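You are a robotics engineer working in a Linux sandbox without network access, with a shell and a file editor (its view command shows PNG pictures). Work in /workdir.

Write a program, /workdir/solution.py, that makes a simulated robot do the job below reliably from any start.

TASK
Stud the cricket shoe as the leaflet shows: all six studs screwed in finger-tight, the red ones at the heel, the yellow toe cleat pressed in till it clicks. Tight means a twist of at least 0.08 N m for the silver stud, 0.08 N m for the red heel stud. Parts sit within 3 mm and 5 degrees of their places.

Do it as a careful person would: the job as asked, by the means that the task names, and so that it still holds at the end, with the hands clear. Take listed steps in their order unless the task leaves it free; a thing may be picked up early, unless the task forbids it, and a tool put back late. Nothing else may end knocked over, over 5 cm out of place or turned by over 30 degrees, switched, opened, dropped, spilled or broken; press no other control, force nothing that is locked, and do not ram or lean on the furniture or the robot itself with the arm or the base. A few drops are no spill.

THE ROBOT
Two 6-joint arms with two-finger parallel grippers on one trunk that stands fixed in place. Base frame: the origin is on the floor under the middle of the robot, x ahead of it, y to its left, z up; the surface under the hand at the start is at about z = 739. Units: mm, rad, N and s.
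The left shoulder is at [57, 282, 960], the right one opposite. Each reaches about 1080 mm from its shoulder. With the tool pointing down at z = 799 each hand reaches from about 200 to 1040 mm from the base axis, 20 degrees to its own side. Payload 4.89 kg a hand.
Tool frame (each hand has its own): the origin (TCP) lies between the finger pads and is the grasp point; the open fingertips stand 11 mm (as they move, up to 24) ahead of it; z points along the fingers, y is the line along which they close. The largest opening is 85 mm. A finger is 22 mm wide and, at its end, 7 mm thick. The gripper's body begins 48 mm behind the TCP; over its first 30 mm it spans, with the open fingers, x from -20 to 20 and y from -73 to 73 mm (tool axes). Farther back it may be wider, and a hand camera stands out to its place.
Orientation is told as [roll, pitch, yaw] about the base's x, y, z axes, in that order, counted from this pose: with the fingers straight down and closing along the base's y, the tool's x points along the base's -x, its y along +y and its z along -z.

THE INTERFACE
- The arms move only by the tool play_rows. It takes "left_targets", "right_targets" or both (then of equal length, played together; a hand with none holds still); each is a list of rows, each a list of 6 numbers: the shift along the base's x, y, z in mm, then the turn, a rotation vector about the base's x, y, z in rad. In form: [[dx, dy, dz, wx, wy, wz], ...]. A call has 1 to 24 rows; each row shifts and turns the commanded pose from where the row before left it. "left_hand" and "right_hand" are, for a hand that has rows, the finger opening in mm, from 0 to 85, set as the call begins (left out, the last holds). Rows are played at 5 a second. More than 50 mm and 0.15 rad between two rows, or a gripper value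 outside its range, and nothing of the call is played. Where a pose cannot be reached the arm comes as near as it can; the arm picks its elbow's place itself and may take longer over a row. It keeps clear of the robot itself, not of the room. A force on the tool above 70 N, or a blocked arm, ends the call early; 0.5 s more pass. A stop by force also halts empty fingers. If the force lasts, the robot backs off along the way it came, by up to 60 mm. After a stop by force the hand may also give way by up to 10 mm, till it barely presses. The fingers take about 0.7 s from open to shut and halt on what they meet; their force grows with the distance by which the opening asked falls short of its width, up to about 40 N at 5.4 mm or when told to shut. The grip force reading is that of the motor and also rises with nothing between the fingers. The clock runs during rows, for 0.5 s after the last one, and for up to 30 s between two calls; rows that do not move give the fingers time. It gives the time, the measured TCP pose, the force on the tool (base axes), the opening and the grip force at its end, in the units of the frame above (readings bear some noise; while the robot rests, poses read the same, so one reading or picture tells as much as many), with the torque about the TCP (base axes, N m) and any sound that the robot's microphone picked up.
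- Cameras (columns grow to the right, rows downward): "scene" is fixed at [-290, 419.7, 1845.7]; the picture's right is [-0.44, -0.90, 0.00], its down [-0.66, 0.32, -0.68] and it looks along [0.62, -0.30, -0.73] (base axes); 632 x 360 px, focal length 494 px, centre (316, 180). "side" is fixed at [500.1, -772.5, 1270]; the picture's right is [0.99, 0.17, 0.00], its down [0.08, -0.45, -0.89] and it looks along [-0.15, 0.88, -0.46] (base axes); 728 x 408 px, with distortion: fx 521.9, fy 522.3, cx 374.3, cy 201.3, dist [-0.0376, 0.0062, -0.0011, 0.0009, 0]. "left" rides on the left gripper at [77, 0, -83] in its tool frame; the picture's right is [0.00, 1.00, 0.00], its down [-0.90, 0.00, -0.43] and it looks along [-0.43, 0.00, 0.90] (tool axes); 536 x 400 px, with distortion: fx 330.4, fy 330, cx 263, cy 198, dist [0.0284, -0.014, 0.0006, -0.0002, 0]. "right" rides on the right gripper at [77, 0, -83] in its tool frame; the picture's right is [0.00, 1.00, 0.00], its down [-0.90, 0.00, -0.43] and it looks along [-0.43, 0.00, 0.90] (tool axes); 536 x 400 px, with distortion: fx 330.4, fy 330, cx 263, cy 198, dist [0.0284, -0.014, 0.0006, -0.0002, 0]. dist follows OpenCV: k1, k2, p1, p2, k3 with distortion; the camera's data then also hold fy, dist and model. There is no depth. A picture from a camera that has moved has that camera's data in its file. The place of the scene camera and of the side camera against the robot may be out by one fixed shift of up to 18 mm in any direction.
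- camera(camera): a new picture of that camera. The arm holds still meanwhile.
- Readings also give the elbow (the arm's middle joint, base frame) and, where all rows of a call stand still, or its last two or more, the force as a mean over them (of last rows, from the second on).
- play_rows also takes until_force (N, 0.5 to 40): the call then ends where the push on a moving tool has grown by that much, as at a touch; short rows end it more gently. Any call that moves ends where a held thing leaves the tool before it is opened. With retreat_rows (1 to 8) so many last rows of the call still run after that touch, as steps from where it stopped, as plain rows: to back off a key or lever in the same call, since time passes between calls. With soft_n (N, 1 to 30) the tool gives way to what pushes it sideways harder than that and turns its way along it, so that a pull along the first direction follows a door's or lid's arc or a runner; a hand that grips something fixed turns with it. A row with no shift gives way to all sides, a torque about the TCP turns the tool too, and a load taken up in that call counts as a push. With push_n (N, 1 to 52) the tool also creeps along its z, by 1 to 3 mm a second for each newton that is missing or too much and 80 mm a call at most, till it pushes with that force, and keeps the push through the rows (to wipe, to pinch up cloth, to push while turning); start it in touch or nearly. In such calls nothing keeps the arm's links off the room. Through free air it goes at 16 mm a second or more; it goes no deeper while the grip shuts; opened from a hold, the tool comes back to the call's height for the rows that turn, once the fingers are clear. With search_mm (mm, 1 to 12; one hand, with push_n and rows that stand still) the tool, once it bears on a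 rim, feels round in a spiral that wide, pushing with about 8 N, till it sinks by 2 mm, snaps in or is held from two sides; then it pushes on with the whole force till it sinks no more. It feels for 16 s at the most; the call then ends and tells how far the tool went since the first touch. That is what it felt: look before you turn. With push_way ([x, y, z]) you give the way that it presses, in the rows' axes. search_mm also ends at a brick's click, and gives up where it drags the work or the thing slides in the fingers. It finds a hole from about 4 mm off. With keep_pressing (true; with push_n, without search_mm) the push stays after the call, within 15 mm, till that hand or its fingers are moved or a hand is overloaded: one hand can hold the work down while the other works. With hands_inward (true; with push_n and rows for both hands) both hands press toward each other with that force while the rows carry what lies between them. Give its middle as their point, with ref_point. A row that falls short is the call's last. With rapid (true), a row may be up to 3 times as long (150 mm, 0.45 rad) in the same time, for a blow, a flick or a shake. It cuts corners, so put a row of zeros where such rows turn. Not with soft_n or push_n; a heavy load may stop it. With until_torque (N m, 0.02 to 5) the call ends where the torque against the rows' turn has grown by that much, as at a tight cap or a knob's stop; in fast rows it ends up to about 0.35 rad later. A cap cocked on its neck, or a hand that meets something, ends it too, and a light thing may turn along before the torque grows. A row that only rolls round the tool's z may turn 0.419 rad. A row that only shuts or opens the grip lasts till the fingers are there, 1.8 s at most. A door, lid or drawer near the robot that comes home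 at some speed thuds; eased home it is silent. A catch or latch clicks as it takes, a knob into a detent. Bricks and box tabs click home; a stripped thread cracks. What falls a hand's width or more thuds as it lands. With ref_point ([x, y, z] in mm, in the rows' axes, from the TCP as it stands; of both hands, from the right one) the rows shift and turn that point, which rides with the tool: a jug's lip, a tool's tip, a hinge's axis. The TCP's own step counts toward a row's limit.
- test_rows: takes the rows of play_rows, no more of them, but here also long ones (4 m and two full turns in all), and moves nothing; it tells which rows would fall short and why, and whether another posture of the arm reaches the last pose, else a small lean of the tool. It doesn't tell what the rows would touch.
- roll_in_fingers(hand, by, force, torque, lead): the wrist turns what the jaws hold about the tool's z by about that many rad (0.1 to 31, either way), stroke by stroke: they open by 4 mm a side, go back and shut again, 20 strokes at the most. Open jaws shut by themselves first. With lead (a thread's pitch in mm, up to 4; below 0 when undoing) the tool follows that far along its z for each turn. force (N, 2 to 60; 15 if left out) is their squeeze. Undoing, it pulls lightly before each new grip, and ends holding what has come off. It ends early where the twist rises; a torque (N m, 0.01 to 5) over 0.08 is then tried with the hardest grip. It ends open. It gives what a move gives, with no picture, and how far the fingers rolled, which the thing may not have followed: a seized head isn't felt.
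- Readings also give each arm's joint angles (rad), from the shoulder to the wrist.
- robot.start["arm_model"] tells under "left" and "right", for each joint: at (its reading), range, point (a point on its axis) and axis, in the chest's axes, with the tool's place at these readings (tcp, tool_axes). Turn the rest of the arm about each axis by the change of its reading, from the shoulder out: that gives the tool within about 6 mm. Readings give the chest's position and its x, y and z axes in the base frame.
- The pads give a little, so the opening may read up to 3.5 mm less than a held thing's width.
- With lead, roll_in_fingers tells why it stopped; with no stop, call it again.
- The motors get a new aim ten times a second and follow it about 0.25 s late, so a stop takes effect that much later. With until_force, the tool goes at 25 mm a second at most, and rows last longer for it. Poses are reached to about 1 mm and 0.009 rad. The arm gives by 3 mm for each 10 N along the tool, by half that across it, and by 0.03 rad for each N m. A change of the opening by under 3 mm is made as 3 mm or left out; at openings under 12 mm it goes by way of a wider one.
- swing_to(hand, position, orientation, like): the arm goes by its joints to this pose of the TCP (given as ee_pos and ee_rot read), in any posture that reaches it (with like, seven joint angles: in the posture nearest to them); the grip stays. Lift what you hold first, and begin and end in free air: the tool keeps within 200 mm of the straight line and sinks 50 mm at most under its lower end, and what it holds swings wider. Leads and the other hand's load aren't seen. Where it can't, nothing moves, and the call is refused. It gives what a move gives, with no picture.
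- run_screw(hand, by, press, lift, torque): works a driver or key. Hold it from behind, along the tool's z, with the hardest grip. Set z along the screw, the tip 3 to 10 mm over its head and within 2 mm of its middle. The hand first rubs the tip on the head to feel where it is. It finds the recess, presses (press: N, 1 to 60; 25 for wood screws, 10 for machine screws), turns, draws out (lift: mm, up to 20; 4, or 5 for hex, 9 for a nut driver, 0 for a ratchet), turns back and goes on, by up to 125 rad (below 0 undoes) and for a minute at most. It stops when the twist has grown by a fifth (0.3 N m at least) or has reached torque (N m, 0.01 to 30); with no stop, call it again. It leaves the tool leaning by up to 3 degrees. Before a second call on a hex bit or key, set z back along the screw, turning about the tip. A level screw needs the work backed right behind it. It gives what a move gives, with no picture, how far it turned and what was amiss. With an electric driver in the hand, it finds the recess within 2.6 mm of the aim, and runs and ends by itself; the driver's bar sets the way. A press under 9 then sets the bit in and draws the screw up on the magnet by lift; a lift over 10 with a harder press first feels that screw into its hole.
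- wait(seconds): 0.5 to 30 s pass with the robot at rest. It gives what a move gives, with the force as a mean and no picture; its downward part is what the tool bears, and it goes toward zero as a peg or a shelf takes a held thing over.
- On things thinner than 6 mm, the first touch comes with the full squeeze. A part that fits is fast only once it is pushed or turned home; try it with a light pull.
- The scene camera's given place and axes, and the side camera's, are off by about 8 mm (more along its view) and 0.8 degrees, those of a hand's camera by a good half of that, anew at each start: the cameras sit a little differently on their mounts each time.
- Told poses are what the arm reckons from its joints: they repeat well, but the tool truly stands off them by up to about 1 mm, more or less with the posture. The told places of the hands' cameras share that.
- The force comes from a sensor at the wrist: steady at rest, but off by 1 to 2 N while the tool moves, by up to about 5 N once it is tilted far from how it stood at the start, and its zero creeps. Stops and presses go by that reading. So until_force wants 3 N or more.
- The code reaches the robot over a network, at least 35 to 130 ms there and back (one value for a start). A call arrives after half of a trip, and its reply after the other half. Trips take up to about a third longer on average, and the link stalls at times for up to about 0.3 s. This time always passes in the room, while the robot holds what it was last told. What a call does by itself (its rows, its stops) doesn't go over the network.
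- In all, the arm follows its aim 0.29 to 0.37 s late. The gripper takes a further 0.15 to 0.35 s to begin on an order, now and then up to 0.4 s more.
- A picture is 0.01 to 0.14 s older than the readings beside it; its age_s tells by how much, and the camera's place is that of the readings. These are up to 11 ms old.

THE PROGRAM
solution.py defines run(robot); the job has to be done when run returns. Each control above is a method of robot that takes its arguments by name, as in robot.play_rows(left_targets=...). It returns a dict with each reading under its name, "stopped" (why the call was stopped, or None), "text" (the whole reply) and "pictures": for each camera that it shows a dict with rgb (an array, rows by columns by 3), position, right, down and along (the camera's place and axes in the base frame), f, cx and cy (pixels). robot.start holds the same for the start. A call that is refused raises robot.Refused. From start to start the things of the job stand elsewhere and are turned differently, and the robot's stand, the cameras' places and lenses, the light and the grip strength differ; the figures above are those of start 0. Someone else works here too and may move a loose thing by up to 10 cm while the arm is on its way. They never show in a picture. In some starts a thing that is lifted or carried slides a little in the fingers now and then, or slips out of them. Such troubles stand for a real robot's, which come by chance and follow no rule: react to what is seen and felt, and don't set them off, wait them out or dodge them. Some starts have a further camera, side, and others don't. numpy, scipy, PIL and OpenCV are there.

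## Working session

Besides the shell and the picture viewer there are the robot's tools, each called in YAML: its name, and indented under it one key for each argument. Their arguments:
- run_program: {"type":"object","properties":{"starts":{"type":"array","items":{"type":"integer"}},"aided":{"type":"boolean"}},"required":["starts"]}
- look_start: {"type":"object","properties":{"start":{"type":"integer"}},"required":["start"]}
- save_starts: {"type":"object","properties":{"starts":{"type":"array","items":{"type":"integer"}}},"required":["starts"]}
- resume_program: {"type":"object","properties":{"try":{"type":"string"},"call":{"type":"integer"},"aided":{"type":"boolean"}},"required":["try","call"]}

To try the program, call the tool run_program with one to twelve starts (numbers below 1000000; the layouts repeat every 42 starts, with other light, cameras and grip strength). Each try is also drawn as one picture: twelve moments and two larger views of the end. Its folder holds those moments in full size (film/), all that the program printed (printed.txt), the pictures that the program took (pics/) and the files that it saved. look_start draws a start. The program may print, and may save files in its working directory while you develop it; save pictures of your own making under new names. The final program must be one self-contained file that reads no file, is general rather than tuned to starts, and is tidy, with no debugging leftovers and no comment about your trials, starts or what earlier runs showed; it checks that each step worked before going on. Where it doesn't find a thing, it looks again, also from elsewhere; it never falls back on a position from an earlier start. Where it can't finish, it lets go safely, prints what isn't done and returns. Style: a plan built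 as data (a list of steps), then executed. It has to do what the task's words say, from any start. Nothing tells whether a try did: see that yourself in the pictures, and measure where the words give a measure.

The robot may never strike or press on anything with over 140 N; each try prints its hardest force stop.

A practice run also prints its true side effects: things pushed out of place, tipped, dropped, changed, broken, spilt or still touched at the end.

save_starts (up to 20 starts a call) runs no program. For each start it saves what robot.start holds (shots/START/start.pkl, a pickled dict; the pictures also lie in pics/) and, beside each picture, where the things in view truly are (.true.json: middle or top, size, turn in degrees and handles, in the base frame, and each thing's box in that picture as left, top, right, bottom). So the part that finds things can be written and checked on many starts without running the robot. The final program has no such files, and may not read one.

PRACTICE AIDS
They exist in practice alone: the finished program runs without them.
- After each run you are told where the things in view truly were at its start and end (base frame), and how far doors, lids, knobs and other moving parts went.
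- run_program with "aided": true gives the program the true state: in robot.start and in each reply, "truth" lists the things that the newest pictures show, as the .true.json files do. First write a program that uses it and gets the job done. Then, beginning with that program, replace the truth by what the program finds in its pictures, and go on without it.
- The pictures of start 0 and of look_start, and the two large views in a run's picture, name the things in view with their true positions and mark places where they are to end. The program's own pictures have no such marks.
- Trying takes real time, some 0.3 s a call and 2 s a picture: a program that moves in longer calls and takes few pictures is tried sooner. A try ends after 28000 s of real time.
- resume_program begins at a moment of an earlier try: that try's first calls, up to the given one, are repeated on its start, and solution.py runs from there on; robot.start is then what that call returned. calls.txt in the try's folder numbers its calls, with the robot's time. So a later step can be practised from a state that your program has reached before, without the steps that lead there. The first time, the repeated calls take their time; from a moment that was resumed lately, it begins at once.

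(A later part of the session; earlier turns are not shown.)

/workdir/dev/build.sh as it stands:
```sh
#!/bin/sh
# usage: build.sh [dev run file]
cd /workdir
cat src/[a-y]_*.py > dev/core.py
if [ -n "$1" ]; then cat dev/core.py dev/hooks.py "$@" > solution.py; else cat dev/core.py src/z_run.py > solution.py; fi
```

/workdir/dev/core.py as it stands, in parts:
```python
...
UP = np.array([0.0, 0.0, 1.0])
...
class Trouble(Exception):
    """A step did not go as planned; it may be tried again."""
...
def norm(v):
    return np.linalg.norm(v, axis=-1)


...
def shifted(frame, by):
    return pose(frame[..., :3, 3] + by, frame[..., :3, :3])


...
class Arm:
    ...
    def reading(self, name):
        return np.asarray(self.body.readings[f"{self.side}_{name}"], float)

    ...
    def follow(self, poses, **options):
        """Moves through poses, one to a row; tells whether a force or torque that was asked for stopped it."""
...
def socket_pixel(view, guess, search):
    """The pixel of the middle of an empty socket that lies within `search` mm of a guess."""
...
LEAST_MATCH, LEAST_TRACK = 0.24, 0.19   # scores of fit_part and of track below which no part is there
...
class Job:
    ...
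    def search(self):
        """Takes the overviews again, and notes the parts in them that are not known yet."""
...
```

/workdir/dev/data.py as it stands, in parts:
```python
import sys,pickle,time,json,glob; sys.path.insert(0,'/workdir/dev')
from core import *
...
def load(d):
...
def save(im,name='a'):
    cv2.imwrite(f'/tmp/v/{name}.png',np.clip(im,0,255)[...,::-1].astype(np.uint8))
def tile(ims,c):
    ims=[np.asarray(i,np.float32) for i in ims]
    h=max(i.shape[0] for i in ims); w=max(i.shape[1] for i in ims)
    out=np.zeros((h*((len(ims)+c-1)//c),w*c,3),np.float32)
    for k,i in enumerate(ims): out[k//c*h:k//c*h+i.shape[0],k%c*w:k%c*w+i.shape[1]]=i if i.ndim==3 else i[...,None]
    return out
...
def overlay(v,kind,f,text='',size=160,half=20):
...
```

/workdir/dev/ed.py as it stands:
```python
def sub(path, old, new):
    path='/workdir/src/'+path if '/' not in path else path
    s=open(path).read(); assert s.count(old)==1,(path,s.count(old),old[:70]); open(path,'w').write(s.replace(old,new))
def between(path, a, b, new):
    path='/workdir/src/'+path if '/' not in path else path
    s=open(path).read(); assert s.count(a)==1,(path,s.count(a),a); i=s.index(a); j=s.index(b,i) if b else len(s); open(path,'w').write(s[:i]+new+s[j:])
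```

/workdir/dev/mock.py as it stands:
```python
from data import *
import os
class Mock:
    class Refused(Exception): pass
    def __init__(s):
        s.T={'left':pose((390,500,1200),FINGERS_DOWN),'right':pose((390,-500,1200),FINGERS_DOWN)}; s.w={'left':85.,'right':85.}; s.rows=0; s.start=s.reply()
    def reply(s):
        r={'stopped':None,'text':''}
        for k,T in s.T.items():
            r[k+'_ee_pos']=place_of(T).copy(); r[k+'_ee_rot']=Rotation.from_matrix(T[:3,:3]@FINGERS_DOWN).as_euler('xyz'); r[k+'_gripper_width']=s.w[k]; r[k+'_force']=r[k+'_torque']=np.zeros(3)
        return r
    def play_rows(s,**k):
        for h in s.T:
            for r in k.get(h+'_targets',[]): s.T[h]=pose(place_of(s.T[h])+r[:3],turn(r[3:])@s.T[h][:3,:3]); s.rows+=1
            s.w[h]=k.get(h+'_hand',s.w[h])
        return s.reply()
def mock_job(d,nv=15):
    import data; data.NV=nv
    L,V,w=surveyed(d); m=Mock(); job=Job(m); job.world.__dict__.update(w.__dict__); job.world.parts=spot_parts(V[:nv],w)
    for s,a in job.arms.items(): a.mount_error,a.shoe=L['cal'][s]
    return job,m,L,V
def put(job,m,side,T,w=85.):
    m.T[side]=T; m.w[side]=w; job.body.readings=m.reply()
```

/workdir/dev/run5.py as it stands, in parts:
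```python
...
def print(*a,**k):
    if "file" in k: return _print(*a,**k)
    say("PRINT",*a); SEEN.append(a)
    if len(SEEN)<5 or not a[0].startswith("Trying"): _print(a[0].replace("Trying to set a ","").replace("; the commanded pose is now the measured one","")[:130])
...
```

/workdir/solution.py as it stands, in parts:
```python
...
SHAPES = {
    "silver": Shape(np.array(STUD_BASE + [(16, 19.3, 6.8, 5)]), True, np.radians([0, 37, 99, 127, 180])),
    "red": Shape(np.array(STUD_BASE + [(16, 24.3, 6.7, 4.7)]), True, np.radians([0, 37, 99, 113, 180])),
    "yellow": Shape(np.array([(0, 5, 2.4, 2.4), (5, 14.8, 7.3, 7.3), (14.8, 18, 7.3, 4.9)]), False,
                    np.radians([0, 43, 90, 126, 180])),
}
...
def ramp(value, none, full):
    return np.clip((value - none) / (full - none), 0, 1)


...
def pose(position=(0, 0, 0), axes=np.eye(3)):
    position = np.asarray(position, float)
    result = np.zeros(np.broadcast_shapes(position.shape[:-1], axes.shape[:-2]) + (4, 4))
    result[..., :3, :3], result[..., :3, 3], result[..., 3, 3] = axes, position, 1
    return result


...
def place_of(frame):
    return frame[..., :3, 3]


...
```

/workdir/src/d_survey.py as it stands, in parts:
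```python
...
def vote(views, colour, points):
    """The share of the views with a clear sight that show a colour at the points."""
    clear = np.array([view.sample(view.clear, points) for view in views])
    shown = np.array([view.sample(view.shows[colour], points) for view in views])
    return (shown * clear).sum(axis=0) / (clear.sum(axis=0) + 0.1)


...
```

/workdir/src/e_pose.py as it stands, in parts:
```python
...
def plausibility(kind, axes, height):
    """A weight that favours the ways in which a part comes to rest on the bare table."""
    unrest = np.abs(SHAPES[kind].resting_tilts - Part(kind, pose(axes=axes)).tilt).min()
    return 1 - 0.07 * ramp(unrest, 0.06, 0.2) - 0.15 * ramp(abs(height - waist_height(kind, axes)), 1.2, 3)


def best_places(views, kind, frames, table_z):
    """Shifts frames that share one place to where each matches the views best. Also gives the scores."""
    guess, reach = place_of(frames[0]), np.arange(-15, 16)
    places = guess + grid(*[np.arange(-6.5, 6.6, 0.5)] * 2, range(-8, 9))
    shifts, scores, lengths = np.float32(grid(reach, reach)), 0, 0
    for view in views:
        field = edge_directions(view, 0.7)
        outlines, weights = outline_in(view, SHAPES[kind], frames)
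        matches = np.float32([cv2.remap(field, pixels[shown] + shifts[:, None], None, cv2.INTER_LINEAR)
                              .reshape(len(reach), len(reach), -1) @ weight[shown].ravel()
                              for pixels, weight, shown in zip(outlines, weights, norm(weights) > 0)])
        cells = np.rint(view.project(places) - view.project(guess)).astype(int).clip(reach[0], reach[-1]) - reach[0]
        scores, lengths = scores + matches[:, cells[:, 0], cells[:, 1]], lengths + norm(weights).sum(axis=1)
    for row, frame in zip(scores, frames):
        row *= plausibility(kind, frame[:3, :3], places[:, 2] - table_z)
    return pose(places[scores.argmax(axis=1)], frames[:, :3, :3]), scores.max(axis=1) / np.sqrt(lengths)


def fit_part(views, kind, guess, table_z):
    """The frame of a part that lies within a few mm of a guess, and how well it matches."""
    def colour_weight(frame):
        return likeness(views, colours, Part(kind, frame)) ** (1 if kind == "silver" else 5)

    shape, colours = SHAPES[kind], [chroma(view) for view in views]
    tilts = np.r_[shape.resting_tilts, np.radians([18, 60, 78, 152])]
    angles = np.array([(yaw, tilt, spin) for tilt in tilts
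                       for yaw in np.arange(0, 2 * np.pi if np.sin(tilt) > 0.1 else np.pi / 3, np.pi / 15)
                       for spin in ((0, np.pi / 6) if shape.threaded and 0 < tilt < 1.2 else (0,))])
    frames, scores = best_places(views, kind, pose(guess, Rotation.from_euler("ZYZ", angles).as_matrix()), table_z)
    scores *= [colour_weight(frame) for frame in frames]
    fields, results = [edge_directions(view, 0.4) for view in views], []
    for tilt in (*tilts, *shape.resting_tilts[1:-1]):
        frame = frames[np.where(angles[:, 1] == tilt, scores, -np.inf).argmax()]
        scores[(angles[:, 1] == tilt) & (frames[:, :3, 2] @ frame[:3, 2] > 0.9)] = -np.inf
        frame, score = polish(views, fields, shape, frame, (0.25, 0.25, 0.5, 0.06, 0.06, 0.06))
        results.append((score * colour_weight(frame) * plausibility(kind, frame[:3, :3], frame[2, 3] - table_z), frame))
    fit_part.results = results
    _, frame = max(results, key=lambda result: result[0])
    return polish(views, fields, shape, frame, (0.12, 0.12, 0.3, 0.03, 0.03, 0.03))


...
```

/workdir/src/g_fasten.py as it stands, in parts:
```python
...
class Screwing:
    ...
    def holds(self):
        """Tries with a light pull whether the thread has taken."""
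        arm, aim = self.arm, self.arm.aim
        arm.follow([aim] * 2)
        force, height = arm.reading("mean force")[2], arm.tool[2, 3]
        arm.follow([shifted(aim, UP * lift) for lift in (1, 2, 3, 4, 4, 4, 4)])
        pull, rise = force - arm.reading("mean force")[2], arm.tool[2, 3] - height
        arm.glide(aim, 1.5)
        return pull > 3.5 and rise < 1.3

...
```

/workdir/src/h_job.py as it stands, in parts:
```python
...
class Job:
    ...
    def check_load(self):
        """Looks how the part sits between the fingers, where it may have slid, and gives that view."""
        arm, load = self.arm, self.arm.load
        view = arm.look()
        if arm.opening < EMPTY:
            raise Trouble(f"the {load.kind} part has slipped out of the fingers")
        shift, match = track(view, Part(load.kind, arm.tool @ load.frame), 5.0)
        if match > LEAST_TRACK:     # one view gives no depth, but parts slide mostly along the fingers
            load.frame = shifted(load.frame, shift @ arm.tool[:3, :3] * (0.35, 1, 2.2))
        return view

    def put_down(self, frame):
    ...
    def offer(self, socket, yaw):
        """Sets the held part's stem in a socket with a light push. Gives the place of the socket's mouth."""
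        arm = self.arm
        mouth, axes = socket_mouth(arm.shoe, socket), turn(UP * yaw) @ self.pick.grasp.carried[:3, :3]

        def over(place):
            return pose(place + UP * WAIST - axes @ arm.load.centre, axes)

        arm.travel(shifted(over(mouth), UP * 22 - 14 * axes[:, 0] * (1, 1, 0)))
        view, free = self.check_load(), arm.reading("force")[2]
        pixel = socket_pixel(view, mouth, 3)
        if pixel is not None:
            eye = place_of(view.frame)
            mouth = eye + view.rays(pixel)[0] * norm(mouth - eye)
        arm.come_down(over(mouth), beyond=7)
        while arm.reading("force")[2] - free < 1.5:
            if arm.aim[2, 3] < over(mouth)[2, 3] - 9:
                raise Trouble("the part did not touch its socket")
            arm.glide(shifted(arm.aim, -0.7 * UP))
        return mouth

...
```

View /workdir/runs/036_start4217/film.png

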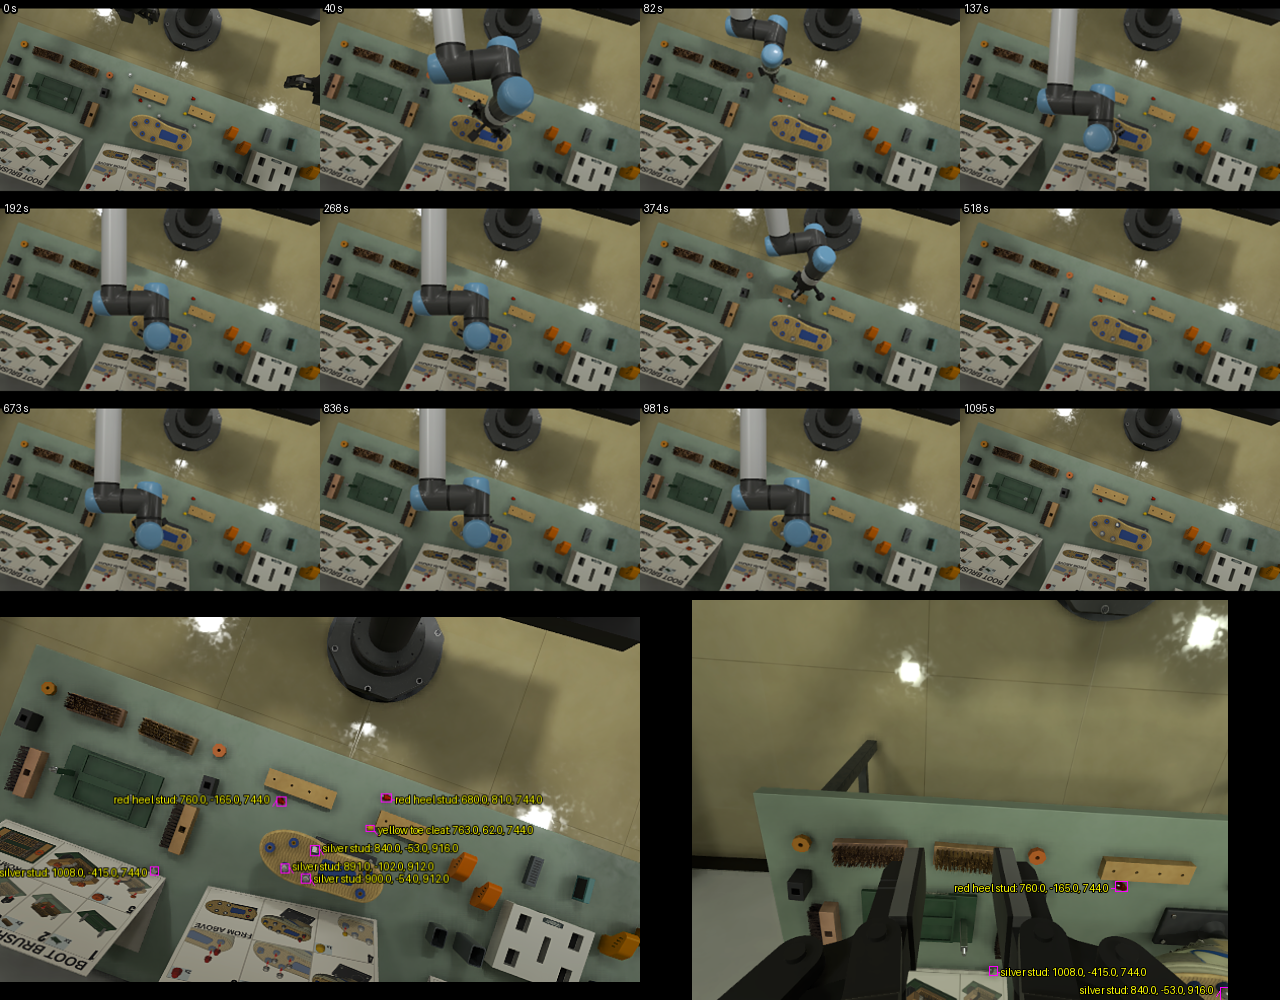

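```bash
cd /workdir && sed -n '224,266p' runs/036_start4217/trace.txt | grep -v "close_views\|look_from\|camera" | cut -c1-200; cat dev/t_map.py
```

```text
===== far front 335.4
   > fit_part silver [805.17 124.02 748.82] tilt 1 match 0.52 off guess [-0.16 -3.67  1.28]
   TRUE silver [805.0, 123.0, 746.0] yaw -50.0 tilt 0 [736.0, 756.0]
PICK right lean 10 put lean -10 to tilt 0 cost -3.3 open 27 [-164.32  -75.89   11.28]
219 349.8 r grip<take<_t 1 [743.1, 134.3, 849.3] [-0.553, -0.019, 1.48] F [-0.1, 0.3, 1.1] Tz -0.01 w 27.6 0.1
220 353.7 r travel<take<_t 16 [795.1, 127.5, 813.1] [0.001, -0.185, -0.332] F [-0.2, 0.4, 0.4] Tz 0.0 w 27.6 0.0
   > track silver shift(tool) [-0.   -0.16  0.  ] match 0.35 at [ 1.36 -0.07 65.15]
222 356.3 r glide<come_down<take 4 [801.6, 124.8, 778.2] [0.002, -0.185, -0.33] F [0.0, 0.2, 0.4] Tz 0.0 w 27.6 0.1
223 359.2 r glide<come_down<take 11 [801.6, 124.9, 770.1] [0.002, -0.185, -0.33] F [-0.1, 0.0, 0.8] Tz 0.02 w 27.6 0.1
224 360.7 r grip<take<_t 1 [801.6, 124.9, 770.2] [0.002, -0.185, -0.33] F [-0.3, 0.0, 1.0] Tz 0.02 w 0.0 26.5
PRINT Trying to set a silver stud in the far front socket: the fingers missed the silver part.
===== far front 360.7
225 362.6 r withdraw<free_hand<set_in 6 [795.3, 127.3, 813.1] [0.002, -0.185, -0.33] F [0.4, 0.2, 0.0] Tz -0.01 w 0.0 26.3
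226 364.1 r grip<free_hand<set_in 1 [795.5, 127.4, 813.3] [-0.004, -0.18, -0.33] F [0.0, 0.2, 0.2] Tz -0.01 w 24.8 0.0
   > fit_part silver [ 775.7  -113.99  748.5 ] tilt 2 match 0.51 off guess [0.25 0.78 0.96]
PICK right lean 18 put lean -18 to tilt 0 cost -3.8 open 27 [ 75.21 -87.8   10.96]
233 378.4 r grip<take<_t 1 [715.3, -90.7, 849.9] [0.551, -0.01, -1.997] F [-0.7, 0.1, 1.0] Tz 0.01 w 28.0 0.2
234 382.1 r travel<take<_t 15 [758.0, -112.8, 812.1] [0.0, -0.309, -0.063] F [-0.3, 0.3, 0.9] Tz -0.02 w 28.0 0.0
   > track silver shift(tool) [-0.28  0.08 -0.15] match 0.30 at [ 2.44 -0.07 65.98]
236 384.7 r glide<come_down<take 4 [768.8, -113.7, 778.4] [-0.002, -0.302, -0.063] F [-0.1, 0.1, 1.2] Tz -0.02 w 28.0 0.1
237 387.6 r glide<come_down<take 11 [768.7, -113.6, 770.5] [-0.002, -0.302, -0.063] F [0.4, 0.1, 1.1] Tz 0.0 w 28.0 0.2
238 388.9 r grip<take<_t 1 [768.7, -113.6, 770.6] [-0.002, -0.302, -0.063] F [0.4, 0.2, 1.2] Tz 0.0 w 14.8 33.4
239 390.8 r withdraw<take<_t 6 [758.4, -112.6, 811.9] [-0.003, -0.3, -0.063] F [0.1, 0.1, 0.1] Tz -0.02 w 14.8 32.9
240 395.8 r travel<offer<_o 17 [792.4, -128.8, 973.2] [-0.021, -0.086, 1.22] F [0.0, 0.3, -0.1] Tz -0.01 w 0.0 26.5 heard: thud stopped in row 12 (right hand): the held thing left the tool; the comman
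PRINT Trying to set a silver stud in the far front socket: the right hand was stopped: stopped in row 12 (right hand): the held thing left the tool; the commanded pose is now the measured one.
===== far front 395.8
241 397.1 r grip<free_hand<set_in 1 [792.5, -129.1, 973.0] [-0.021, -0.085, 1.218] F [-0.2, 0.4, 0.1] Tz -0.01 w 24.8 0.0
SEARCH from [ 89.04 -69.94 235.46]
242 401.2 r travel<park<search 16 [390.0, -499.3, 1199.6] [0.002, -0.004, 0.0] F [0.3, 0.2, 0.1] Tz -0.01 w 24.8 0.1
from mock import *
from multiprocessing import Pool
cv2.setNumThreads(1)
def one(d):
    job,m,L,V=mock_job(d); w=job.world; w.parts=[]; rows=[d[-7:]+' shoe x %.0f'%w.shoe[0,3]]
    rnd=np.random.default_rng(1); P=Planner(w,list(job.arms.values()),'near front','silver'); k='silver'
    for y in (110,85,62,35,0,-20,-38,-62):
        row='%4d '%y
        for x in range(-240,241,40):
            R=Rotation.from_euler('ZYZ',[rnd.uniform(0,6.3),np.radians(99),0]).as_matrix()
            loc=np.array([x,y,waist_height(k,R)]); f=pose(apply(w.shoe,[loc])[0],R); on=[s[2] for b,s in w.boxes() if outline_distance(b,s,place_of(f))<-4]
            if on: f[2,3]+=on[0]+.01; loc[2]+=on[0]
            gap=min(box_distance(b,s,apply(f,part_outline(k))).min() for b,s in w.boxes()); cl=w.clutter(loc*(1,1,0))
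            if gap<0 or cl<6 or w.shoe_field(loc)<8: row+=' #'; continue
            p=Part(k,f); w.parts=[p]
            nv=max(len(a.viewpoints(p.centre,(165,215,280,360),steepest=1.3)[0]) for a in job.arms.values())
            row+=(' ' if nv>=3 else '?')+('c' if P.clearing_move(p) else 's' if P.sweep(p) else '.')
        rows.append(row)
    return rows
with Pool(2) as p: R=p.map(one,['/workdir/runs/'+a for a in sys.argv[1:]])
for r in zip(*R): print(*['%-34s'%a for a in r])
```

```bash
cd /workdir && cat > /tmp/s7.py <<'E'
import re,glob,numpy as np
H=[];T={}
for d in sorted(sum([glob.glob(f'/workdir/runs/{n}_start*') for n in ('022','024','028','034','035','036')],[])):
    L=open(d+'/trace.txt').read().split('\n')
    g=lambda l:(float(re.search(r'\[.*?, .*?, (.*?)\]',l)[1]),float(re.search(r'F \[.*?, .*?, (.*?)\]',l)[1]))
    for i,l in enumerate(L):
        if 'holds<begin<set_in 7' in l:
            (z0,f0),(z1,f1)=g(L[i-1]),g(l); H.append((z1-z0,f0-f1,f0,f1,'finish' in L[i+2]))
        m=re.search(r'track (\w+) shift\(tool\) \[(.*?)\] match (\S+)',l)
        if m and 'offer' in L[i-2]:
            s=np.linalg.norm(np.array(m[2].split(),float)); t=re.search(r'tilt (\d+)',L[i+1]); T.setdefault(m[1],[]).append((s,float(m[3]),int(t[1]) if t else 0))
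H=np.array(H); np.set_printoptions(precision=2,suppress=True,linewidth=200)
print(len(H)); print(np.percentile(H[H[:,4]>0],[0,2,50,98,100],axis=0)); print(H[H[:,4]==0])
for k,t in T.items(): t=np.array(t); print(k,len(t)); print(np.percentile(t,[0,2,50,90,98,100],axis=0).T); print(t[t[:,2]>6].tolist())
E
python /tmp/s7.py
```

```text
294
[[ -0.1    4.9   -0.9  -11.9    1.  ]
 [  0.     6.4   -0.23 -11.2    1.  ]
 [  0.1   10.25   2.9   -7.6    1.  ]
 [  0.1   12.4    5.2   -2.3    1.  ]
 [  1.3   13.2   13.7    5.8    1.  ]]
[[ 3.2  2.9  3.6  0.7  0. ]
 [ 2.6  2.2  2.6  0.4  0. ]
 [ 0.   8.6 -0.2 -8.8  0. ]
 [ 2.6  3.3  2.8 -0.5  0. ]
 [ 2.5  3.4  3.  -0.4  0. ]
 [ 1.6  3.9  3.7 -0.2  0. ]]
silver 238
[[ 0.    0.1   0.48  1.26  2.07  2.91]
 [ 0.2   0.28  0.37  0.41  0.43  0.43]
 [ 0.    0.    0.    2.    2.   76.  ]]
[[1.0547511554864493, 0.2, 76.0]]
red 108
[[0.09 0.11 0.54 1.14 2.08 2.46]
 [0.31 0.33 0.4  0.45 0.47 0.5 ]
 [0.   0.   0.   1.   2.   3.  ]]
[]
yellow 53
[[ 0.    0.1   0.43  0.76  1.33  4.85]
 [ 0.33  0.35  0.44  0.48  0.5   0.51]
 [ 0.    0.    0.    1.    2.   47.  ]]
[[4.849927834514654, 0.35, 47.0]]
```

```bash
cd /workdir && cat /tmp/bash_jobs.1000/c207d8545e84/stdout | cut -c1-200; cat > /tmp/e6.py <<'E'
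import sys; sys.path.insert(0,'/workdir/dev')
from ed import *
sub('g_fasten.py','''        arm.follow([shifted(aim, UP * lift) for lift in (1, 2, 3, 4, 4, 4, 4)])
''','''        arm.follow([shifted(aim, UP * (height - aim[2, 3] + lift)) for lift in (0, 1, 2, 3, 3, 3, 3)])
''')
sub('g_fasten.py','pull > 3.5 and rise < 1.3','pull > 3.5 and rise < 0.8')
sub('h_job.py','''        """Looks how the part sits between the fingers, where it may have slid, and gives that view."""
''','''        """Looks how the part sits between the fingers; gives the view and whether it is about as planned."""
''')
sub('h_job.py','''(0.35, 1, 2.2))
        return view
''','''(0.35, 1, 2.2))
        return view, match > LEAST_MATCH and norm(shift) < 3.5
''')
sub('h_job.py','''        view, free = self.check_load(), arm.reading("force")[2]
        pixel = socket_pixel(view, mouth, 3)
''','''        view, sits_well = self.check_load()
        if not sits_well and arm.load.failures < 3:
            raise Trouble(f"the {arm.load.kind} part does not sit straight in the fingers")
        free, pixel = arm.reading("force")[2], socket_pixel(view, mouth, 3)
''')
E
python /tmp/e6.py; grep -n "shows\[" src/*.py | cut -c1-150; grep -n '"red"' src/d_survey.py
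```

```text
022_start7 67 red 113 0.42 0.46 gap 0.5 [(107, 0.22), (107, 0.21), (77, 0.1), (56, 0.08), (12, 0.07), (23, 0.06)]
024_start6 69 red 99 0.12 0.19 gap 9.2 [(38, 0.0), (99, 0.0), (57, 0.0), (118, 0.0), (71, 0.0), (41, 0.0)]
035_start4209 74 red 99 0.47 0.47 gap -0.6 [(91, 0.2), (88, 0.2), (107, 0.15), (23, 0.1), (59, 0.1), (32, 0.08)]
036_start4213 88 red 99 0.07 0.18 gap 11.6 [(115, 0.0), (100, 0.0), (102, 0.0), (151, 0.0), (43, 0.0), (172, 0.0)]
('red', 0) 120 [0.27 0.36 0.4 ] [-0.01 -0.    0.01] 6.5s
('red', 1) 1 [0.2 0.2 0.2] [-0. -0. -0.] 4.5s
('red', 37) 2 [0.27 0.34 0.35] [-0.  0.  0.] 7.4s
('red', 99) 267 [0.29 0.41 0.98] [-0.11 -0.    0.02] 6.4s
('red', 113) 3 [0.4  0.44 0.45] [-0.04  0.    0.  ] 7.7s
('red', 180) 1 [0.28 0.28 0.28] [-0. -0. -0.] 10.8s
[[-3.46 -3.1   3.58  6.35]
 [-6.12 -3.67  3.7   5.6 ]
 [-4.01 -3.29  2.22 11.45]]

real	21m20.845s
user	30m17.030s
sys	0m9.894s
src/d_survey.py:56:    shown = np.array([view.sample(view.shows[colour], points) for view in views])
src/d_survey.py:72:        telling = view.sample(view.clear * (1 - np.maximum(view.shows["red"], view.shows["yellow"])), ground) > 0.9
src/d_survey.py:74:        wood.append(view.sample(view.shows["wood"], ground)[telling])
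src/d_survey.py:121:    bare = [cv2.erode(np.float32(view.shows["table"]), np.ones((2, 2))) * view.clear for view in views]
31:        "red": ramp(red, 0.55, 1.1),
72:        telling = view.sample(view.clear * (1 - np.maximum(view.shows["red"], view.shows["yellow"])), ground) > 0.9
158:    for kind, colour in (("silver", "silver"), ("red", "deep red"), ("yellow", "yellow")):
```

```bash
cd /workdir && cat /tmp/bash_jobs.1000/ae05e9697d62/stdout | cut -c1-200
```

```text
('silver', 0) 308 [0.53 0.65 0.82] [-0.01 -0.    0.01] 6.4s
('silver', 37) 6 [0.54 0.65 0.66] [-0.01 -0.    0.  ] 5.4s
('silver', 99) 88 [0.49 0.64 0.82] [-0.02  0.    0.1 ] 6.6s
('silver', 127) 2 [0.58 0.58 0.58] [-0.01 -0.    0.  ] 6.6s
('silver', 180) 1 [0.38 0.38 0.38] [-0. -0. -0.] 5.2s
[[-3.98 -2.12  4.    4.41]
 [-4.22 -3.61  2.88  3.07]
 [-3.3  -3.    2.91  3.35]]

real	21m45.446s
user	31m18.590s
sys	0m9.417s
```

```bash
cd /workdir && cat > /tmp/e7.py <<'E'
import sys; sys.path.insert(0,'/workdir/dev')
from ed import *
sub('e_pose.py','    fit_part.results = results\n','')
sub('d_survey.py','''        "red": ramp(red, 0.55, 1.1),
        "deep red": ramp''','''        "red": ramp''')
sub('d_survey.py','''    for kind, colour in (("silver", "silver"), ("red", "deep red"), ("yellow", "yellow")):
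        share = vote(views, colour, points) * (off_bolts | (kind != "silver"))
        if earlier:
            share = np.maximum(share - vote(earlier, colour, points), 0)
''','''    for kind in SHAPES:
        share = vote(views, kind, points) * (off_bolts | (kind != "silver"))
        if earlier:
            share = np.maximum(share - vote(earlier, kind, points), 0)
''')
sub('e_pose.py','''    for row, frame in zip(scores, frames):
        row *= plausibility(kind, frame[:3, :3], places[:, 2] - table_z)
''','''    scores *= np.float32([plausibility(kind, frame[:3, :3], places[:, 2] - table_z) for frame in frames])
''')
E
python /tmp/e7.py; sh dev/build.sh; python dev/lint.py solution.py; cat > /tmp/s1.py <<'E'
import sys; sys.path.insert(0,'/workdir/dev')
from data import *
ims=[]
for d,n in (('024_start6',69),('036_start4213',88)):
    s=[s for s in pickle.load(open(f'sets/{d}.pkl','rb')) if s['n']==n and s['truth']][0]
    print(s['guess'],s['first']['centre'],s['truth']['centre'])
    ims+=[overlay(v,s['kind'],pose(s['guess']),'%s %d'%(d[9:],norm(place_of(v.frame)-s['guess'])),160,40) for v in s['views']]
save(tile(ims,6))
E
python /tmp/s1.py
```

```text
def run
long lines []
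[ 500.45 -138.3   741.14] [513.0, -121.0, 741.0] [513.0, -121.0, 741.0]
[ 447.59 -149.06  761.03] [451.0, -167.0, 756.0] [451.0, -167.0, 756.0]
```

View /tmp/v/a.png

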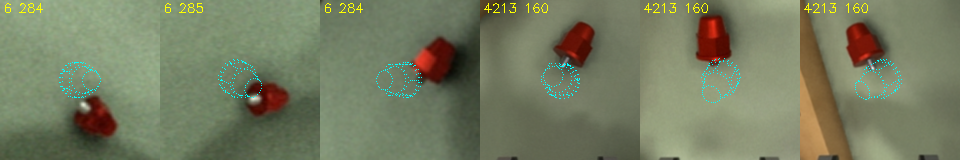

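```bash
cd /workdir && grep -n "fit_part.results\|deep red" src/*.py; sh dev/build.sh && python dev/lint.py solution.py && cp solution.py dev/final_v2.py && sh dev/build.sh src/z_run.py dev/run5.py && python dev/lint.py solution.py | grep undefined; sed -n '/^def portrait/,/^def at_rest/p' src/e_pose.py; ps aux | grep -c "t_cands"
```

```text
def run
long lines []
def portrait(part, screen):
    """Where on a screen a part stands out from the table; bare metal does only where it mirrors the room."""
    shape, frame = SHAPES[part.kind], np.linalg.inv(screen) @ part.frame
    image = np.zeros(2 * np.array(SCREEN.shape[:2]), np.float32)
    for k, (low, high, low_radius, high_radius) in list(enumerate(shape.pieces))[::1 if frame[2, 2] > 0 else -1]:
        around = heading(np.pi / 6 + np.linspace(0, 2 * np.pi, 7 if shape.threaded and k == 2 else 19))
        a, b = apply(frame, [around * low_radius + UP * (low - WAIST), around * high_radius + UP * (high - WAIST)])
        faces = [a, b, *np.stack([a[:-1], a[1:], b[1:], b[:-1]], axis=1)]
        normals = np.vstack([-frame[:3, 2], frame[:3, 2], unit(np.cross(a[1:] - a[:-1], b[1:] - a[1:]))])
        is_bare = part.kind == "silver" or shape.threaded and k == 0
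        shades = np.maximum(ramp((2 * normals[:, 2:] * normals - UP) @ screen[2, :3], -0.3, 0.1), not is_bare)
        for face, normal, shade in zip(faces, normals, shades):
            if normal[2] > 0:
                cv2.fillConvexPoly(image, np.rint(4 * (face - SCREEN[0, 0])[:, 1::-1]).astype(np.int32), shade)
    return cv2.GaussianBlur(image, (0, 0), 2.5)[::2, ::2]


def likeness(views, colours, part):
    """How far the colours around a part follow its portraits, from 0 to 1."""
    explained = total = 1e-9
    near = norm(SCREEN) < 16
    for view, image in zip(views, colours):
        screen = pose(part.centre, turn(swing(UP, place_of(view.frame) - part.centre)))
        seen, drawn = (a[near] - a[near].mean(axis=0)
                       for a in (view.sample(image, apply(screen, SCREEN)), portrait(part, screen)))
        explained, total = explained + drawn @ seen @ np.linalg.lstsq(seen, drawn, rcond=None)[0], total + drawn @ drawn
    return explained / total


def waist_height(kind, axes):
    """How high the waist of a part with these axes lies over what it rests on."""
    return -(part_outline(kind) @ axes[2]).min()


def plausibility(kind, axes, height):
    """A weight that favours the ways in which a part comes to rest on the bare table."""
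    unrest = np.abs(SHAPES[kind].resting_tilts - Part(kind, pose(axes=axes)).tilt).min()
    return 1 - 0.07 * ramp(unrest, 0.06, 0.2) - 0.15 * ramp(abs(height - waist_height(kind, axes)), 1.2, 3)


def best_places(views, kind, frames, table_z):
    """Shifts frames that share one place to where each matches the views best. Also gives the scores."""
    guess, reach = place_of(frames[0]), np.arange(-15, 16)
    places = guess + grid(*[np.arange(-6.5, 6.6, 0.5)] * 2, range(-8, 9))
    shifts, scores, lengths = np.float32(grid(reach, reach)), 0, 0
    for view in views:
        field = edge_directions(view, 0.7)
        outlines, weights = outline_in(view, SHAPES[kind], frames)
        matches = np.float32([cv2.remap(field, pixels[shown] + shifts[:, None], None, cv2.INTER_LINEAR)
                              .reshape(len(reach), len(reach), -1) @ weight[shown].ravel()
                              for pixels, weight, shown in zip(outlines, weights, norm(weights) > 0)])
        cells = np.rint(view.project(places) - view.project(guess)).astype(int).clip(reach[0], reach[-1]) - reach[0]
        scores, lengths = scores + matches[:, cells[:, 0], cells[:, 1]], lengths + norm(weights).sum(axis=1)
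    scores *= np.float32([plausibility(kind, frame[:3, :3], places[:, 2] - table_z) for frame in frames])
    return pose(places[scores.argmax(axis=1)], frames[:, :3, :3]), scores.max(axis=1) / np.sqrt(lengths)


def fit_part(views, kind, guess, table_z):
    """The frame of a part that lies within a few mm of a guess, and how well it matches."""
    def colour_weight(frame):
        return likeness(views, colours, Part(kind, frame)) ** (1 if kind == "silver" else 5)

    shape, colours = SHAPES[kind], [chroma(view) for view in views]
    tilts = np.r_[shape.resting_tilts, np.radians([18, 60, 78, 152])]
    angles = np.array([(yaw, tilt, spin) for tilt in tilts
                       for yaw in np.arange(0, 2 * np.pi if np.sin(tilt) > 0.1 else np.pi / 3, np.pi / 15)
                       for spin in ((0, np.pi / 6) if shape.threaded and 0 < tilt < 1.2 else (0,))])
    frames, scores = best_places(views, kind, pose(guess, Rotation.from_euler("ZYZ", angles).as_matrix()), table_z)
    scores *= [colour_weight(frame) for frame in frames]
    fields, results = [edge_directions(view, 0.4) for view in views], []
    for tilt in (*tilts, *shape.resting_tilts[1:-1]):
        frame = frames[np.where(angles[:, 1] == tilt, scores, -np.inf).argmax()]
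        scores[(angles[:, 1] == tilt) & (frames[:, :3, 2] @ frame[:3, 2] > 0.9)] = -np.inf
        frame, score = polish(views, fields, shape, frame, (0.25, 0.25, 0.5, 0.06, 0.06, 0.06))
        results.append((score * colour_weight(frame) * plausibility(kind, frame[:3, :3], frame[2, 3] - table_z), frame))
    _, frame = max(results, key=lambda result: result[0])
    return polish(views, fields, shape, frame, (0.12, 0.12, 0.3, 0.03, 0.03, 0.03))


def at_rest(part):
1
```

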